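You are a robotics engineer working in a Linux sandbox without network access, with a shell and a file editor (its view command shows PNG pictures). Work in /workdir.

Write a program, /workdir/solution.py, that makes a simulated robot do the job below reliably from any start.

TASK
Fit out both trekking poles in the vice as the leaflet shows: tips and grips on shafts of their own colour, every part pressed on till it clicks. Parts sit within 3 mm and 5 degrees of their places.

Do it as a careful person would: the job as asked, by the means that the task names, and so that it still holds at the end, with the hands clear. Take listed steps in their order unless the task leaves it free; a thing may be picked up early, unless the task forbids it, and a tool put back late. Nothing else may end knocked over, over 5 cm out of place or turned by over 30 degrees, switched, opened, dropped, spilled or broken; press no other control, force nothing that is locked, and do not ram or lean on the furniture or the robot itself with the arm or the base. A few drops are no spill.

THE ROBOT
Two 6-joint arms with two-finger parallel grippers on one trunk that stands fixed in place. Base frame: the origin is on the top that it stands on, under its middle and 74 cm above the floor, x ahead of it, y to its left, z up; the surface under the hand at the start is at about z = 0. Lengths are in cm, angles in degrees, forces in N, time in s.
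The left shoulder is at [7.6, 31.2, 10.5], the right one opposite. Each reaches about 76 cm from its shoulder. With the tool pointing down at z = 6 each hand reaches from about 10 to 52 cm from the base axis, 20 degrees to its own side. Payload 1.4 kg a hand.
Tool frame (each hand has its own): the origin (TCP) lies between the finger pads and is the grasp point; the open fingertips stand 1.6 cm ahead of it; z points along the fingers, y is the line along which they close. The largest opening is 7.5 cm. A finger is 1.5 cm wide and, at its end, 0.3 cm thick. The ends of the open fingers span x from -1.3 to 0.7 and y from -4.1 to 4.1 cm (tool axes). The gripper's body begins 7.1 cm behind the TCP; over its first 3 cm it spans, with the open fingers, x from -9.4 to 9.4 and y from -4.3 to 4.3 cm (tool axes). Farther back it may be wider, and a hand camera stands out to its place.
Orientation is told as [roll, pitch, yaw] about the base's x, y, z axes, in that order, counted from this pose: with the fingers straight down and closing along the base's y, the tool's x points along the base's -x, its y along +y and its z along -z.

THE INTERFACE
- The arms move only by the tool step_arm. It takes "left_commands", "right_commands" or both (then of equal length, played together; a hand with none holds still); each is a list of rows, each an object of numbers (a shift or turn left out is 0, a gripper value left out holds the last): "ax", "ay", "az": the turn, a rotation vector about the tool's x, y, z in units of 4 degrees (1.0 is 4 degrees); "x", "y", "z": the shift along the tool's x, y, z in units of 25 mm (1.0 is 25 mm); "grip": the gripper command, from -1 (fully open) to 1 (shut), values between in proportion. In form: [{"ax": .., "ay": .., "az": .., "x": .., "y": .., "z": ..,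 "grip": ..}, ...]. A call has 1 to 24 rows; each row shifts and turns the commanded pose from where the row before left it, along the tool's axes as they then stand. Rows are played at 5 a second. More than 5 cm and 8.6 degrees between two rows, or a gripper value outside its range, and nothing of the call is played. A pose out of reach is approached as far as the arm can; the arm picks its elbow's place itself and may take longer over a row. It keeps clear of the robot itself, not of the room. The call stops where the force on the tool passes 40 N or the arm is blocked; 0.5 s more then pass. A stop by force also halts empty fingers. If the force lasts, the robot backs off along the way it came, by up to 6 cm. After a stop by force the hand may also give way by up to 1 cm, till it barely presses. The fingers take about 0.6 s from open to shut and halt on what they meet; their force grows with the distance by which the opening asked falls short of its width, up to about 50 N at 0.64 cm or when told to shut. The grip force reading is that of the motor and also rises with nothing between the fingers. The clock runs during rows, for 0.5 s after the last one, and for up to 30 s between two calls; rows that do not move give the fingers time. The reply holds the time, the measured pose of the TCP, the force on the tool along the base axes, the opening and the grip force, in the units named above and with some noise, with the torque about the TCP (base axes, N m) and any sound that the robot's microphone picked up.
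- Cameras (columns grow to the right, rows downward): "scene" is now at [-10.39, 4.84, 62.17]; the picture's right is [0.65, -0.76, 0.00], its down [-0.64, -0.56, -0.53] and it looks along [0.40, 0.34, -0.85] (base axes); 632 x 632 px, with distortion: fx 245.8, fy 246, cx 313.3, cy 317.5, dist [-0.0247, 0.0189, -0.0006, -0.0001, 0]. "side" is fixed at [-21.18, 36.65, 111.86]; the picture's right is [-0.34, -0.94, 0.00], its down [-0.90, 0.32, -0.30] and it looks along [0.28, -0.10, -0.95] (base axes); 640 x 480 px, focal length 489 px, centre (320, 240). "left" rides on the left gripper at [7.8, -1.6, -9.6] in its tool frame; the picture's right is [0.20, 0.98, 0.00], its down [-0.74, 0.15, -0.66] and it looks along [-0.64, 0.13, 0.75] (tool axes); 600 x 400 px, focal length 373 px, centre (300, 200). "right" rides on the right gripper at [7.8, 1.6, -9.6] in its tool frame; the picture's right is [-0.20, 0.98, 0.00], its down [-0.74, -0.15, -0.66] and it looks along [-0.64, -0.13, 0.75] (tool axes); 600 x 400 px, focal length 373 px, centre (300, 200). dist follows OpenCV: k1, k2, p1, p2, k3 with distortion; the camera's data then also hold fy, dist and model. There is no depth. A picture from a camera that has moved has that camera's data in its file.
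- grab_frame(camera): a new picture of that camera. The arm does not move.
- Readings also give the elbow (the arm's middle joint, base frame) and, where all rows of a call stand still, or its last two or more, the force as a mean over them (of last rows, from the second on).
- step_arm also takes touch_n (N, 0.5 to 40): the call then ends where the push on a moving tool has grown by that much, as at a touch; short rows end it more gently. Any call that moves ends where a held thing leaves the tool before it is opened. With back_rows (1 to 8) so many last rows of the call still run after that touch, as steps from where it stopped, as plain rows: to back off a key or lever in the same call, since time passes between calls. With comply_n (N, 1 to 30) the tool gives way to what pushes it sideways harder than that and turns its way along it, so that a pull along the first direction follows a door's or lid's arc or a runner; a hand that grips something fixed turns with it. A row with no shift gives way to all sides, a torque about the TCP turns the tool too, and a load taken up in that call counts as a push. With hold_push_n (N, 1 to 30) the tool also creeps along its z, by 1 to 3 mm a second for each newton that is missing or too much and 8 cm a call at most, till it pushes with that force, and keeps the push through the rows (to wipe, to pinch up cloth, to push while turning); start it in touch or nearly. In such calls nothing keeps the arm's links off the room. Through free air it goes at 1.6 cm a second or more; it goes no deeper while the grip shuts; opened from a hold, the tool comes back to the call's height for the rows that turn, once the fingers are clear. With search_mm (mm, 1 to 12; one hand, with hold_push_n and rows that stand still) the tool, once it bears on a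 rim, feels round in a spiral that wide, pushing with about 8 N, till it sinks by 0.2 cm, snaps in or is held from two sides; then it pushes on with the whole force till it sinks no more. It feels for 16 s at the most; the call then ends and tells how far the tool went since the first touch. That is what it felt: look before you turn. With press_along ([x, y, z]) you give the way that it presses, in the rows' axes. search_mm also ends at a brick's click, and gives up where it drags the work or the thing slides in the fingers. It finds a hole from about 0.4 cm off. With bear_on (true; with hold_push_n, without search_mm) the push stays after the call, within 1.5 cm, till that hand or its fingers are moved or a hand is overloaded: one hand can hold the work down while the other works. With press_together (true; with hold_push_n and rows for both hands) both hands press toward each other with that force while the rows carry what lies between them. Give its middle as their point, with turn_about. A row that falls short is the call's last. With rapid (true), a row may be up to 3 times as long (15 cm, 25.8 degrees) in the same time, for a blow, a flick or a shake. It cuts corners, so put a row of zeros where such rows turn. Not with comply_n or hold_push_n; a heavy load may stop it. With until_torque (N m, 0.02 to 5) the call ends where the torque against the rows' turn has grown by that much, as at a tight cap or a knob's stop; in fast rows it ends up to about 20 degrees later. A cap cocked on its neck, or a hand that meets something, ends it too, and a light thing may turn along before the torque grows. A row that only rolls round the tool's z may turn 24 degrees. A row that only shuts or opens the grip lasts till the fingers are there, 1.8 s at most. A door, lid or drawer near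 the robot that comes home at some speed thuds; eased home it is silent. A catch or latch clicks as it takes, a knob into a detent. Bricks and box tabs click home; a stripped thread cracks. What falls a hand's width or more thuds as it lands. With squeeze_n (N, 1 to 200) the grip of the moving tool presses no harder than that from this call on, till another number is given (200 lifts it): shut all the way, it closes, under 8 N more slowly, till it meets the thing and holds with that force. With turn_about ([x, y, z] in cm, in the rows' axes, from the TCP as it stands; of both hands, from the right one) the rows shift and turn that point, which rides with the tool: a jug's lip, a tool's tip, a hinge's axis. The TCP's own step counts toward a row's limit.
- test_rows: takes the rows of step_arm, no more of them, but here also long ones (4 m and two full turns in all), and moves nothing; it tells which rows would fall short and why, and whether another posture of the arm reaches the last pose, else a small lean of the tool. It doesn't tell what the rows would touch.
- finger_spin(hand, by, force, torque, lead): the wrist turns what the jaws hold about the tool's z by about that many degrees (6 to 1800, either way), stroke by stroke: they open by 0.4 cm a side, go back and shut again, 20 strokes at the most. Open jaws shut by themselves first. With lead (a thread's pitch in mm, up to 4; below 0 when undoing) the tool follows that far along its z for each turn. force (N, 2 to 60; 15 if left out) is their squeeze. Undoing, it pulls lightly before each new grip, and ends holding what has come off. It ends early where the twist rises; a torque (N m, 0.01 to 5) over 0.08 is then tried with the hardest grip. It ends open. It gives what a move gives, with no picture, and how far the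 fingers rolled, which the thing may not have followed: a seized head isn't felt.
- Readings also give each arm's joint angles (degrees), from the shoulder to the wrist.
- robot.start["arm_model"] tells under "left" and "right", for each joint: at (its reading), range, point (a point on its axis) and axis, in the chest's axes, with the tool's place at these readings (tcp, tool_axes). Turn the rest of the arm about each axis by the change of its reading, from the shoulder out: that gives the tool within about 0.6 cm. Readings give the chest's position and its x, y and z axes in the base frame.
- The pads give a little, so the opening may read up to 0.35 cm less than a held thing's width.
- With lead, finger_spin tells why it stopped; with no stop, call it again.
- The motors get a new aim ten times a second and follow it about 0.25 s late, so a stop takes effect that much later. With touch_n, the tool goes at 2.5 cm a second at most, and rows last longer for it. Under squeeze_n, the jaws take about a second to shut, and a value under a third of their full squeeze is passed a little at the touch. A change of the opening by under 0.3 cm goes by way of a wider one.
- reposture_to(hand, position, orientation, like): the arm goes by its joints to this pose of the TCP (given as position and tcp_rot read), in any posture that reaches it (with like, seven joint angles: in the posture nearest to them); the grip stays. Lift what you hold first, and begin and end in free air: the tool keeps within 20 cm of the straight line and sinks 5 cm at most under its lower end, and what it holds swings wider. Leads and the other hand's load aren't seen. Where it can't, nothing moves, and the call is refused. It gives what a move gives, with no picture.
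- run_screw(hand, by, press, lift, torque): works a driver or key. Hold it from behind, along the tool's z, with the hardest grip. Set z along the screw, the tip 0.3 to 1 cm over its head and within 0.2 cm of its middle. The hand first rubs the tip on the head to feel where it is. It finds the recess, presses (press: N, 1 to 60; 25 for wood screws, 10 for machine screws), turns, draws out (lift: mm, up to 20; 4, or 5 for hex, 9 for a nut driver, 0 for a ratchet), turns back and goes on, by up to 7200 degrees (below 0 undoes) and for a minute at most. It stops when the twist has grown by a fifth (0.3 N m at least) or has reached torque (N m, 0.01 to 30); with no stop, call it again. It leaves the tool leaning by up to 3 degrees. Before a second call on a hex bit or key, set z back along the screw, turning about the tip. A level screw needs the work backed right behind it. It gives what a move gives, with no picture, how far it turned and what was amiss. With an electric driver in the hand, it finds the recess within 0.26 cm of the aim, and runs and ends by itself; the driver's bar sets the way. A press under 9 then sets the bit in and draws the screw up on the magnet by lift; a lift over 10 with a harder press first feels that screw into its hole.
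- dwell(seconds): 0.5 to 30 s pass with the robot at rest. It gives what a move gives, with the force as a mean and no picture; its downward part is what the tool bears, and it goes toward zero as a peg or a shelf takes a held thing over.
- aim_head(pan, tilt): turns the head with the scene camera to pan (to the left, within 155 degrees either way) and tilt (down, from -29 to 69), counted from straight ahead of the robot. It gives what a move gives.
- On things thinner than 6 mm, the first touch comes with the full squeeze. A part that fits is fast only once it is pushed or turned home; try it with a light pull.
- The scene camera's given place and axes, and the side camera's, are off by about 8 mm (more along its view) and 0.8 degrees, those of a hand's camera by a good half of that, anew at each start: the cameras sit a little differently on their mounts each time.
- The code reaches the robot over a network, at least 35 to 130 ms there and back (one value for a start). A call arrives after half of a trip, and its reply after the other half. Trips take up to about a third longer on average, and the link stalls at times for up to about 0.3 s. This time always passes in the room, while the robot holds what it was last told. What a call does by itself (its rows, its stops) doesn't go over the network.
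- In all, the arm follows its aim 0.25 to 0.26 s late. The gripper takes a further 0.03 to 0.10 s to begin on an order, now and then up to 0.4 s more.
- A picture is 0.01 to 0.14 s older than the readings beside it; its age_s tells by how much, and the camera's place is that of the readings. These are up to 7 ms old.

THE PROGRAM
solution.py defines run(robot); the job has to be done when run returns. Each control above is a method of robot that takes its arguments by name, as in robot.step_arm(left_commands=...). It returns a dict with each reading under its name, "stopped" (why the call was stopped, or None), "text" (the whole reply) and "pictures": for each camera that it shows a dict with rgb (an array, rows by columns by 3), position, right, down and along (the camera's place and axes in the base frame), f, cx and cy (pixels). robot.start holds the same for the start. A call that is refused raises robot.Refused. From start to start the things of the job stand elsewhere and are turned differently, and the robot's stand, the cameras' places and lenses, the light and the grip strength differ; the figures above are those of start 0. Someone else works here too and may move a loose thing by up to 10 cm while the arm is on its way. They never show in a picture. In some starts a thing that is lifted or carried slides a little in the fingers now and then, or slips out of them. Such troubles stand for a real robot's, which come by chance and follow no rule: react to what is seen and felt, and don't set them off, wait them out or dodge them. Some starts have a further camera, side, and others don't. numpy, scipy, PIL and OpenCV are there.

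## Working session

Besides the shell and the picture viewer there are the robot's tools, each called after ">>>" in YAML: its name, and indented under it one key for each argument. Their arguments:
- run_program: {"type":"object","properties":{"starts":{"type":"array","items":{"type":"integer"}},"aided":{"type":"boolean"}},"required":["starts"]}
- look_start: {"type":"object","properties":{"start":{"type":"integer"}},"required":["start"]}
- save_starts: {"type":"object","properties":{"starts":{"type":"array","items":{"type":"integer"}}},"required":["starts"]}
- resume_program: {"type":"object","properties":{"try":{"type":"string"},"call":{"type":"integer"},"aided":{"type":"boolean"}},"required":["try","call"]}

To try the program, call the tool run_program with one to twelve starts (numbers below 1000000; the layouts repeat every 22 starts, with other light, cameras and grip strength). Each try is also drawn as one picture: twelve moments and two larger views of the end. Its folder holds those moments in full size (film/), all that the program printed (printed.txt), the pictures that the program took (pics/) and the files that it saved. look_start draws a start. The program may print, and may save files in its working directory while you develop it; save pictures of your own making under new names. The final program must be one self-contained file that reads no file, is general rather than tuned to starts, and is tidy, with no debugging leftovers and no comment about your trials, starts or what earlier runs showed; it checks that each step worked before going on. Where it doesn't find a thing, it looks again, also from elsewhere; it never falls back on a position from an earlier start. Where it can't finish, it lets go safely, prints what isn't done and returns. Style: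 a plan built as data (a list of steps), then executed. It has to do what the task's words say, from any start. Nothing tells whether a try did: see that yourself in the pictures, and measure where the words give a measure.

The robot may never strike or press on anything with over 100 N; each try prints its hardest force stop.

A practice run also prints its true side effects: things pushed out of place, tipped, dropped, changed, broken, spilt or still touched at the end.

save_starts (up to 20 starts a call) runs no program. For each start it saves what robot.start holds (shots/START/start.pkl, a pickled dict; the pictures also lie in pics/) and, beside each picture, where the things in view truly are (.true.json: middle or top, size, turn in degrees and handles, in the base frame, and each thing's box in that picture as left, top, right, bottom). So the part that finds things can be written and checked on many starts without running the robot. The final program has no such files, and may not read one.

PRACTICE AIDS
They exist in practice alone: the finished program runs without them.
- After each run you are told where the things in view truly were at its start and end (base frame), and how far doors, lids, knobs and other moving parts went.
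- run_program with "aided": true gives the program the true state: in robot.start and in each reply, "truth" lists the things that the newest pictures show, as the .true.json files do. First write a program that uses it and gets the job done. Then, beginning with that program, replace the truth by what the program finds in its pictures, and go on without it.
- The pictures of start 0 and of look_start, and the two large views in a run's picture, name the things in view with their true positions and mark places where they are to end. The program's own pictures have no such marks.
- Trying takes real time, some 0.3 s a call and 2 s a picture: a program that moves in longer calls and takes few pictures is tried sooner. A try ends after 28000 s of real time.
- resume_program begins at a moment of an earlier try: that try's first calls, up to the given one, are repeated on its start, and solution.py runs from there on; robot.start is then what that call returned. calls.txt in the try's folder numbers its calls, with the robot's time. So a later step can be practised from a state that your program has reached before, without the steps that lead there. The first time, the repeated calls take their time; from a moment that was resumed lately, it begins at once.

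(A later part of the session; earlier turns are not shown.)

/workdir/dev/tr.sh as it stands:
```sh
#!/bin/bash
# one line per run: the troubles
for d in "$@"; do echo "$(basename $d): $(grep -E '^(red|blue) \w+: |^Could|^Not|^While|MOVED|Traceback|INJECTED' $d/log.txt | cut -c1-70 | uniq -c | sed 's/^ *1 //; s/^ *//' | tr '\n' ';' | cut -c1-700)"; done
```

>>> run_program:
  starts: [100,103,104,105,106,107,108,109,121,122,123,124]
  aided: true

```text
start 100: the program ran to its end; ended at 514 s after 419 calls; force stops 0; side effects: none; picture: runs/034_start100/film.png
truly, at the start (base frame, cm): red pole tip middle [8.7, 52.9, 4.6], turned -71.0 degrees; mud basket middle [12.0, 60.4, 1.8], turned -71.0 degrees; rubber foot middle [5.8, 58.3, 2.8], turned -71.0 degrees; red pole grip middle [14.8, 55.0, 7.0], turned -71.0 degrees; grip cap middle [2.4, 53.4, 2.0], turned -71.0 degrees; blue pole tip middle [15.3, -8.0, 4.6], turned -89.0 degrees; mud basket middle [20.8, -14.0, 1.8], turned -89.0 degrees; rubber foot middle [14.3, -14.0, 2.8], turned -89.0 degrees; blue pole grip middle [21.8, -7.9, 7.0], turned -89.0 degrees; grip cap middle [9.5, -10.6, 2.0], turned -89.0 degrees; leaflet middle [40.8, 21.5, 13.3], turned -105.0 degrees; right peg board middle [16.3, -11.0, 1.3], turned -89.0 degrees; left peg board middle [8.6, 56.1, 1.3], turned -71.0 degrees
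truly, at the end (base frame, cm): red pole tip middle [16.0, 36.5, 9.4], turned 173.0 degrees; mud basket middle [16.0, 36.5, 7.8], turned -82.0 degrees; rubber foot middle [16.0, 36.5, 12.4], turned -130.0 degrees; red pole grip middle [16.0, 27.5, 10.5], turned -132.0 degrees; grip cap middle [16.0, 27.5, 16.5], turned -174.0 degrees; blue pole tip middle [16.1, 18.4, 9.5], turned -8.0 degrees; mud basket middle [16.0, 18.5, 7.9], turned -62.0 degrees; rubber foot middle [16.1, 18.4, 12.5], turned -68.0 degrees; blue pole grip middle [16.0, 9.5, 10.5], turned -37.0 degrees; grip cap middle [16.0, 9.5, 16.5], turned -70.0 degrees; left peg board middle [8.6, 56.1, 1.3], turned -71.0 degrees; leaflet middle [40.8, 21.5, 13.3], turned -105.0 degrees; right peg board middle [16.3, -11.0, 1.3], turned -89.0 degrees

start 103: the program ran to its end; ended at 548 s after 460 calls; force stops 0; side effects: none; picture: runs/034_start103/film.png
truly, at the start (base frame, cm): red pole tip middle [21.7, 13.8, 4.6], turned -98.0 degrees; mud basket middle [28.0, 19.0, 1.8], turned -98.0 degrees; rubber foot middle [21.5, 19.9, 2.8], turned -98.0 degrees; red pole grip middle [28.1, 13.0, 7.0], turned -98.0 degrees; grip cap middle [16.3, 17.1, 2.0], turned -98.0 degrees; blue pole tip middle [3.1, -46.5, 4.6], turned -81.0 degrees; mud basket middle [9.4, -51.5, 1.8], turned -81.0 degrees; rubber foot middle [3.0, -52.5, 2.8], turned -81.0 degrees; blue pole grip middle [9.5, -45.5, 7.0], turned -81.0 degrees; grip cap middle [-2.3, -49.8, 2.0], turned -81.0 degrees; leaflet middle [39.0, -28.0, 13.3], turned -81.0 degrees; left peg board middle [23.1, 16.7, 1.3], turned -98.0 degrees; right peg board middle [4.5, -49.3, 1.3], turned -81.0 degrees
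truly, at the end (base frame, cm): red pole tip middle [16.0, -3.5, 9.4], turned -21.0 degrees; mud basket middle [16.0, -3.5, 7.8], turned 144.0 degrees; rubber foot middle [16.0, -3.6, 12.4], turned -94.0 degrees; red pole grip middle [16.0, -12.5, 10.5], turned -99.0 degrees; grip cap middle [16.0, -12.5, 16.5], turned -107.0 degrees; blue pole tip middle [16.0, -21.5, 9.4], turned 166.0 degrees; mud basket middle [16.0, -21.5, 7.8], turned 7.0 degrees; rubber foot middle [16.1, -21.5, 12.4], turned 114.0 degrees; blue pole grip middle [16.0, -30.5, 10.5], turned -5.0 degrees; grip cap middle [16.0, -30.5, 16.5], turned 51.0 degrees; leaflet middle [39.0, -28.0, 13.3], turned -81.0 degrees; left peg board middle [23.1, 16.7, 1.3], turned -98.0 degrees; right peg board middle [4.5, -49.2, 1.3], turned -81.0 degrees

start 104: the program ran to its end; ended at 446 s after 374 calls; force stops 0; side effects: none; picture: runs/034_start104/film.png
truly, at the start (base frame, cm): red pole tip middle [13.5, 8.1, 4.6], turned -87.0 degrees; mud basket middle [18.7, 14.3, 1.8], turned -87.0 degrees; rubber foot middle [12.2, 14.0, 2.8], turned -87.0 degrees; red pole grip middle [20.0, 8.4, 7.0], turned -87.0 degrees; grip cap middle [7.6, 10.3, 2.0], turned -87.0 degrees; blue pole tip middle [4.6, -45.7, 4.6], turned -106.0 degrees; mud basket middle [8.2, -53.0, 1.8], turned -106.0 degrees; rubber foot middle [1.9, -51.1, 2.8], turned -106.0 degrees; blue pole grip middle [10.8, -47.5, 7.0], turned -106.0 degrees; grip cap middle [-1.7, -46.4, 2.0], turned -106.0 degrees; leaflet middle [40.1, -8.1, 13.3], turned -87.0 degrees; left peg board middle [14.3, 11.1, 1.3], turned -87.0 degrees; right peg board middle [4.7, -48.8, 1.3], turned -106.0 degrees
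truly, at the end (base frame, cm): red pole tip middle [16.0, -3.4, 9.5], turned -152.0 degrees; mud basket middle [16.0, -3.5, 7.9], turned -84.0 degrees; rubber foot middle [16.1, -3.4, 12.5], turned -72.0 degrees; red pole grip middle [16.0, -12.5, 10.5], turned -159.0 degrees; grip cap middle [16.0, -12.5, 16.5], turned -129.0 degrees; blue pole tip middle [16.0, -21.5, 9.4], turned 82.0 degrees; mud basket middle [16.0, -21.5, 7.8], turned 7.0 degrees; rubber foot middle [16.0, -21.5, 12.4], turned 30.0 degrees; blue pole grip middle [16.0, -30.5, 10.5], turned -50.0 degrees; grip cap middle [16.0, -30.5, 16.5], turned 39.0 degrees; leaflet middle [40.1, -8.1, 13.3], turned -87.0 degrees; left peg board middle [14.3, 11.1, 1.3], turned -87.0 degrees; right peg board middle [4.7, -48.8, 1.3], turned -106.0 degrees

start 105: the program ran to its end; ended at 467 s after 411 calls; force stops 0; side effects: none; picture: runs/034_start105/film.png
truly, at the start (base frame, cm): red pole tip middle [14.3, 10.8, 4.6], turned -100.0 degrees; mud basket middle [20.8, 15.8, 1.8], turned -100.0 degrees; rubber foot middle [14.4, 16.9, 2.8], turned -100.0 degrees; red pole grip middle [20.7, 9.7, 7.0], turned -100.0 degrees; grip cap middle [9.1, 14.3, 2.0], turned -100.0 degrees; blue pole tip middle [9.7, -47.4, 4.6], turned -94.0 degrees; mud basket middle [14.8, -53.8, 1.8], turned -94.0 degrees; rubber foot middle [8.3, -53.4, 2.8], turned -94.0 degrees; blue pole grip middle [16.2, -47.9, 7.0], turned -94.0 degrees; grip cap middle [3.7, -49.5, 2.0], turned -94.0 degrees; leaflet middle [39.5, -21.1, 13.3], turned -83.0 degrees; right peg board middle [10.5, -50.5, 1.3], turned -94.0 degrees; left peg board middle [15.8, 13.6, 1.3], turned -100.0 degrees
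truly, at the end (base frame, cm): red pole tip middle [16.0, -3.4, 9.4], turned -24.0 degrees; mud basket middle [16.0, -3.5, 7.8], turned -103.0 degrees; rubber foot middle [16.0, -3.4, 12.4], turned -90.0 degrees; red pole grip middle [16.0, -12.5, 10.5], turned -109.0 degrees; grip cap middle [16.0, -12.5, 16.5], turned -154.0 degrees; blue pole tip middle [16.0, -21.5, 9.4], turned 80.0 degrees; mud basket middle [16.0, -21.5, 7.8], turned 2.0 degrees; rubber foot middle [16.1, -21.5, 12.4], turned 24.0 degrees; blue pole grip middle [16.0, -30.5, 10.5], turned -51.0 degrees; grip cap middle [16.0, -30.5, 16.5], turned 27.0 degrees; leaflet middle [39.5, -21.1, 13.3], turned -83.0 degrees; left peg board middle [15.8, 13.6, 1.3], turned -100.0 degrees; right peg board middle [10.5, -50.5, 1.3], turned -94.0 degrees

start 106: the program ran to its end; ended at 532 s after 458 calls; force stops 0; side effects: none; picture: runs/034_start106/film.png
truly, at the start (base frame, cm): red pole tip middle [11.6, 10.5, 4.6], turned -100.0 degrees; mud basket middle [18.0, 15.5, 1.8], turned -100.0 degrees; rubber foot middle [11.6, 16.6, 2.8], turned -100.0 degrees; red pole grip middle [18.0, 9.4, 7.0], turned -100.0 degrees; grip cap middle [6.3, 14.0, 2.0], turned -100.0 degrees; blue pole tip middle [10.3, -47.1, 4.6], turned -80.0 degrees; mud basket middle [16.7, -52.1, 1.8], turned -80.0 degrees; rubber foot middle [10.3, -53.2, 2.8], turned -80.0 degrees; blue pole grip middle [16.7, -46.0, 7.0], turned -80.0 degrees; grip cap middle [5.0, -50.5, 2.0], turned -80.0 degrees; right peg board middle [11.8, -49.9, 1.3], turned -80.0 degrees; leaflet middle [41.8, -7.6, 13.3], turned -99.0 degrees; left peg board middle [13.1, 13.3, 1.3], turned -100.0 degrees
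truly, at the end (base frame, cm): red pole tip middle [16.0, -3.5, 9.4], turned -23.0 degrees; mud basket middle [16.0, -3.5, 7.8], turned -80.0 degrees; rubber foot middle [16.0, -3.5, 12.4], turned -100.0 degrees; red pole grip middle [16.0, -12.5, 10.5], turned -106.0 degrees; grip cap middle [16.0, -12.5, 16.5], turned -169.0 degrees; blue pole tip middle [16.0, -21.5, 9.4], turned 75.0 degrees; mud basket middle [16.0, -21.5, 7.8], turned 2.0 degrees; rubber foot middle [16.0, -21.5, 12.4], turned 23.0 degrees; blue pole grip middle [16.0, -30.5, 10.5], turned -44.0 degrees; grip cap middle [16.0, -30.5, 16.5], turned 27.0 degrees; right peg board middle [11.8, -49.9, 1.3], turned -80.0 degrees; left peg board middle [13.1, 13.3, 1.3], turned -100.0 degrees; leaflet middle [41.8, -7.6, 13.3], turned -99.0 degrees

start 107: the program ran to its end; ended at 551 s after 483 calls; force stops 0; side effects: none; picture: runs/034_start107/film.png
truly, at the start (base frame, cm): red pole tip middle [4.8, 48.6, 4.6], turned -76.0 degrees; mud basket middle [8.7, 55.7, 1.8], turned -76.0 degrees; rubber foot middle [2.4, 54.1, 2.8], turned -76.0 degrees; red pole grip middle [11.1, 50.1, 7.0], turned -76.0 degrees; grip cap middle [-1.4, 49.6, 2.0], turned -76.0 degrees; blue pole tip middle [21.6, -5.5, 4.6], turned -93.0 degrees; mud basket middle [26.8, -11.7, 1.8], turned -93.0 degrees; rubber foot middle [20.3, -11.4, 2.8], turned -93.0 degrees; blue pole grip middle [28.1, -5.7, 7.0], turned -93.0 degrees; grip cap middle [15.7, -7.7, 2.0], turned -93.0 degrees; leaflet middle [44.5, 31.9, 13.3], turned -107.0 degrees; right peg board middle [22.5, -8.5, 1.3], turned -93.0 degrees; left peg board middle [5.1, 51.7, 1.3], turned -76.0 degrees
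truly, at the end (base frame, cm): red pole tip middle [16.0, 36.5, 9.4], turned 166.0 degrees; mud basket middle [16.0, 36.5, 7.8], turned -92.0 degrees; rubber foot middle [16.0, 36.4, 12.4], turned -127.0 degrees; red pole grip middle [16.0, 27.5, 10.5], turned -139.0 degrees; grip cap middle [16.0, 27.5, 16.5], turned 145.0 degrees; blue pole tip middle [16.0, 18.5, 9.4], turned -6.0 degrees; mud basket middle [16.0, 18.5, 7.8], turned -78.0 degrees; rubber foot middle [16.0, 18.4, 12.4], turned -71.0 degrees; blue pole grip middle [16.0, 9.5, 10.5], turned -98.0 degrees; grip cap middle [16.0, 9.5, 16.5], turned -80.0 degrees; left peg board middle [5.1, 51.7, 1.3], turned -76.0 degrees; leaflet middle [44.5, 31.9, 13.3], turned -107.0 degrees

start 108: the program ran to its end; ended at 493 s after 410 calls; force stops 0; side effects: none; picture: runs/034_start108/film.png
truly, at the start (base frame, cm): red pole tip middle [21.9, 3.3, 4.6], turned -105.0 degrees; mud basket middle [28.7, 7.7, 1.8], turned -105.0 degrees; rubber foot middle [22.5, 9.3, 2.8], turned -105.0 degrees; red pole grip middle [28.2, 1.6, 7.0], turned -105.0 degrees; grip cap middle [16.9, 7.2, 2.0], turned -105.0 degrees; blue pole tip middle [2.4, -53.8, 4.6], turned -87.0 degrees; mud basket middle [8.2, -59.5, 1.8], turned -87.0 degrees; rubber foot middle [1.7, -59.8, 2.8], turned -87.0 degrees; blue pole grip middle [8.9, -53.4, 7.0], turned -87.0 degrees; grip cap middle [-3.3, -56.5, 2.0], turned -87.0 degrees; leaflet middle [39.9, -33.2, 13.3], turned -82.0 degrees; left peg board middle [23.6, 5.9, 1.3], turned -105.0 degrees; right peg board middle [3.6, -56.7, 1.3], turned -87.0 degrees
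truly, at the end (base frame, cm): red pole tip middle [16.0, -13.5, 9.4], turned -173.0 degrees; mud basket middle [16.0, -13.5, 7.8], turned -84.0 degrees; rubber foot middle [16.0, -13.4, 12.4], turned -106.0 degrees; red pole grip middle [16.0, -22.5, 10.5], turned -108.0 degrees; grip cap middle [16.0, -22.5, 16.5], turned -147.0 degrees; blue pole tip middle [16.0, -31.5, 9.4], turned 82.0 degrees; mud basket middle [16.0, -31.5, 7.8], turned -65.0 degrees; rubber foot middle [15.9, -31.5, 12.4], turned -30.0 degrees; blue pole grip middle [16.0, -40.5, 10.5], turned -50.0 degrees; grip cap middle [16.0, -40.5, 16.5], turned -30.0 degrees; leaflet middle [39.9, -33.2, 13.3], turned -82.0 degrees; left peg board middle [23.6, 5.9, 1.3], turned -105.0 degrees; right peg board middle [3.6, -56.7, 1.3], turned -87.0 degrees

start 109: the program ran to its end; ended at 524 s after 457 calls; force stops 0; side effects: none; picture: runs/034_start109/film.png
truly, at the start (base frame, cm): red pole tip middle [26.3, 8.4, 4.6], turned -76.0 degrees; mud basket middle [30.3, 15.5, 1.8], turned -76.0 degrees; rubber foot middle [23.9, 14.0, 2.8], turned -76.0 degrees; red pole grip middle [32.6, 9.9, 7.0], turned -76.0 degrees; grip cap middle [20.1, 9.4, 2.0], turned -76.0 degrees; blue pole tip middle [5.6, -45.0, 4.6], turned -84.0 degrees; mud basket middle [11.7, -50.4, 1.8], turned -84.0 degrees; rubber foot middle [5.2, -51.0, 2.8], turned -84.0 degrees; blue pole grip middle [12.1, -44.3, 7.0], turned -84.0 degrees; grip cap middle [0.1, -48.0, 2.0], turned -84.0 degrees; leaflet middle [38.7, -24.4, 13.3], turned -81.0 degrees; left peg board middle [26.6, 11.5, 1.3], turned -76.0 degrees; right peg board middle [6.9, -47.9, 1.3], turned -84.0 degrees
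truly, at the end (base frame, cm): red pole tip middle [15.9, -3.6, 9.4], turned -20.0 degrees; mud basket middle [16.0, -3.6, 7.8], turned 143.0 degrees; rubber foot middle [15.9, -3.7, 12.4], turned -75.0 degrees; red pole grip middle [16.0, -12.5, 10.5], turned -72.0 degrees; grip cap middle [16.0, -12.5, 16.5], turned -62.0 degrees; blue pole tip middle [16.0, -21.5, 9.5], turned 83.0 degrees; mud basket middle [16.0, -21.5, 7.9], turned 4.0 degrees; rubber foot middle [16.0, -21.4, 12.5], turned 30.0 degrees; blue pole grip middle [16.0, -30.5, 10.5], turned -18.0 degrees; grip cap middle [16.0, -30.5, 16.5], turned 50.0 degrees; leaflet middle [38.7, -24.4, 13.3], turned -81.0 degrees; left peg board middle [26.6, 11.5, 1.3], turned -76.0 degrees; right peg board middle [6.9, -47.9, 1.3], turned -84.0 degrees

start 121: the program ran to its end; ended at 490 s after 412 calls; force stops 0; side effects: none; picture: runs/034_start121/film.png
truly, at the start (base frame, cm): red pole tip middle [6.8, 50.8, 4.6], turned -61.0 degrees; mud basket middle [8.6, 58.7, 1.8], turned -61.0 degrees; rubber foot middle [2.9, 55.5, 2.8], turned -61.0 degrees; red pole grip middle [12.4, 54.0, 7.0], turned -61.0 degrees; grip cap middle [0.5, 50.1, 2.0], turned -61.0 degrees; blue pole tip middle [16.4, -5.3, 4.6], turned -93.0 degrees; mud basket middle [21.5, -11.6, 1.8], turned -93.0 degrees; rubber foot middle [15.0, -11.3, 2.8], turned -93.0 degrees; blue pole grip middle [22.8, -5.7, 7.0], turned -93.0 degrees; grip cap middle [10.4, -7.5, 2.0], turned -93.0 degrees; leaflet middle [43.6, 13.2, 13.3], turned -89.0 degrees; right peg board middle [17.2, -8.4, 1.3], turned -93.0 degrees; left peg board middle [6.1, 53.9, 1.3], turned -61.0 degrees
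truly, at the end (base frame, cm): red pole tip middle [16.0, 36.5, 9.4], turned 173.0 degrees; mud basket middle [16.0, 36.5, 7.8], turned -106.0 degrees; rubber foot middle [16.0, 36.5, 12.4], turned -125.0 degrees; red pole grip middle [16.0, 27.5, 10.5], turned -140.0 degrees; grip cap middle [16.0, 27.5, 16.5], turned 155.0 degrees; blue pole tip middle [16.0, 18.5, 9.5], turned -5.0 degrees; mud basket middle [16.0, 18.5, 7.9], turned -79.0 degrees; rubber foot middle [16.1, 18.4, 12.5], turned -64.0 degrees; blue pole grip middle [16.0, 9.5, 10.5], turned -93.0 degrees; grip cap middle [16.0, 9.5, 16.5], turned -74.0 degrees; left peg board middle [6.2, 53.9, 1.3], turned -61.0 degrees; leaflet middle [43.6, 13.2, 13.3], turned -89.0 degrees

start 122: the program ran to its end; ended at 488 s after 415 calls; force stops 0; side effects: none; picture: runs/034_start122/film.png
truly, at the start (base frame, cm): red pole tip middle [8.7, 52.9, 4.6], turned -71.0 degrees; mud basket middle [12.0, 60.4, 1.8], turned -71.0 degrees; rubber foot middle [5.8, 58.3, 2.8], turned -71.0 degrees; red pole grip middle [14.8, 55.0, 7.0], turned -71.0 degrees; grip cap middle [2.4, 53.4, 2.0], turned -71.0 degrees; blue pole tip middle [15.3, -8.0, 4.6], turned -89.0 degrees; mud basket middle [20.8, -14.0, 1.8], turned -89.0 degrees; rubber foot middle [14.3, -14.0, 2.8], turned -89.0 degrees; blue pole grip middle [21.8, -7.9, 7.0], turned -89.0 degrees; grip cap middle [9.5, -10.6, 2.0], turned -89.0 degrees; leaflet middle [40.8, 21.5, 13.3], turned -105.0 degrees; right peg board middle [16.3, -11.0, 1.3], turned -89.0 degrees; left peg board middle [8.6, 56.1, 1.3], turned -71.0 degrees
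truly, at the end (base frame, cm): red pole tip middle [16.0, 36.5, 9.4], turned 173.0 degrees; mud basket middle [16.0, 36.5, 7.8], turned -83.0 degrees; rubber foot middle [16.0, 36.6, 12.4], turned -134.0 degrees; red pole grip middle [16.0, 27.5, 10.5], turned -129.0 degrees; grip cap middle [16.0, 27.5, 16.5], turned 175.0 degrees; blue pole tip middle [16.0, 18.5, 9.5], turned -6.0 degrees; mud basket middle [16.0, 18.5, 7.9], turned -75.0 degrees; rubber foot middle [16.0, 18.4, 12.5], turned -66.0 degrees; blue pole grip middle [16.0, 9.5, 10.5], turned -135.0 degrees; grip cap middle [16.0, 9.5, 16.5], turned -68.0 degrees; left peg board middle [8.7, 56.1, 1.3], turned -71.0 degrees; leaflet middle [40.8, 21.5, 13.3], turned -105.0 degrees; right peg board middle [16.3, -11.0, 1.3], turned -89.0 degrees

start 123: the program ran to its end; ended at 490 s after 419 calls; force stops 0; side effects: none; picture: runs/034_start123/film.png
truly, at the start (base frame, cm): red pole tip middle [8.7, 49.3, 4.6], turned -72.0 degrees; mud basket middle [12.1, 56.7, 1.8], turned -72.0 degrees; rubber foot middle [5.9, 54.7, 2.8], turned -72.0 degrees; red pole grip middle [14.9, 51.3, 7.0], turned -72.0 degrees; grip cap middle [2.4, 49.9, 2.0], turned -72.0 degrees; blue pole tip middle [18.7, -5.8, 4.6], turned -98.0 degrees; mud basket middle [23.3, -12.6, 1.8], turned -98.0 degrees; rubber foot middle [16.9, -11.6, 2.8], turned -98.0 degrees; blue pole grip middle [25.2, -6.8, 7.0], turned -98.0 degrees; grip cap middle [12.6, -7.5, 2.0], turned -98.0 degrees; leaflet middle [43.6, 35.7, 13.3], turned -105.0 degrees; right peg board middle [19.3, -8.9, 1.3], turned -98.0 degrees; left peg board middle [8.8, 52.5, 1.3], turned -72.0 degrees
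truly, at the end (base frame, cm): red pole tip middle [16.0, 36.5, 9.4], turned -180.0 degrees; mud basket middle [16.0, 36.5, 7.8], turned -92.0 degrees; rubber foot middle [15.9, 36.5, 12.4], turned -133.0 degrees; red pole grip middle [16.0, 27.5, 10.5], turned -134.0 degrees; grip cap middle [16.0, 27.5, 16.5], turned 144.0 degrees; blue pole tip middle [16.1, 18.5, 9.4], turned -8.0 degrees; mud basket middle [16.0, 18.5, 7.8], turned -59.0 degrees; rubber foot middle [16.1, 18.4, 12.4], turned -71.0 degrees; blue pole grip middle [16.0, 9.5, 10.5], turned -100.0 degrees; grip cap middle [16.0, 9.5, 16.5], turned -83.0 degrees; leaflet middle [43.6, 35.7, 13.3], turned -105.0 degrees; left peg board middle [8.8, 52.5, 1.3], turned -72.0 degrees

start 124: the program ran to its end; ended at 470 s after 378 calls; force stops 0; side effects: none; picture: runs/034_start124/film.png
truly, at the start (base frame, cm): red pole tip middle [17.6, 0.1, 4.6], turned -72.0 degrees; mud basket middle [21.0, 7.5, 1.8], turned -72.0 degrees; rubber foot middle [14.8, 5.5, 2.8], turned -72.0 degrees; red pole grip middle [23.8, 2.1, 7.0], turned -72.0 degrees; grip cap middle [11.3, 0.7, 2.0], turned -72.0 degrees; blue pole tip middle [3.4, -54.4, 4.6], turned -94.0 degrees; mud basket middle [8.4, -60.9, 1.8], turned -94.0 degrees; rubber foot middle [1.9, -60.4, 2.8], turned -94.0 degrees; blue pole grip middle [9.9, -54.9, 7.0], turned -94.0 degrees; grip cap middle [-2.6, -56.5, 2.0], turned -94.0 degrees; leaflet middle [42.3, -37.6, 13.3], turned -106.0 degrees; left peg board middle [17.6, 3.2, 1.3], turned -72.0 degrees; right peg board middle [4.2, -57.5, 1.3], turned -94.0 degrees
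truly, at the end (base frame, cm): red pole tip middle [16.0, -13.5, 9.5], turned -167.0 degrees; mud basket middle [16.0, -13.5, 7.9], turned -89.0 degrees; rubber foot middle [16.0, -13.4, 12.5], turned -90.0 degrees; red pole grip middle [16.0, -22.5, 10.5], turned -99.0 degrees; grip cap middle [16.0, -22.5, 16.5], turned -118.0 degrees; blue pole tip middle [16.0, -31.5, 9.4], turned 17.0 degrees; mud basket middle [16.0, -31.5, 7.8], turned -21.0 degrees; rubber foot middle [15.9, -31.5, 12.4], turned -24.0 degrees; blue pole grip middle [16.0, -40.5, 10.5], turned -61.0 degrees; grip cap middle [16.0, -40.5, 16.5], turned -42.0 degrees; leaflet middle [42.3, -37.6, 13.3], turned -106.0 degrees; left peg board middle [17.6, 3.2, 1.3], turned -72.0 degrees; right peg board middle [4.2, -57.5, 1.3], turned -94.0 degrees
```

```bash
cd /workdir && ls src && dev/tr.sh runs/034* 2>&1 | head -60
```

```text
p1_geometry.py
p2_solids.py
p3_bench.py
p4_pictures.py
p5_belief.py
p5b_stray.py
p6_arm.py
p7_job.py
034_start100: red cap: it is not where it should be;
034_start103: blue foot: the blue foot has been moved;
034_start104: 
034_start105: 
034_start106: red cap: it has slipped out of the fingers;
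034_start107: 
034_start108: 
034_start109: red cap: the red cap has been moved;
034_start121: 
034_start122: 
034_start123: blue foot: the blue foot has been moved;
034_start124: 
```

```bash
cd /workdir && cat src/p*.py > solution.py && python3 dev/lint.py solution.py | grep -v shadows; wc solution.py; grep -n -i -E "truth|aided|debug|open\(|pickle|imwrite|start [0-9]" solution.py | head; cp solution.py dev/final_v11.py
```

```text
 1860 12165 98224 solution.py
```

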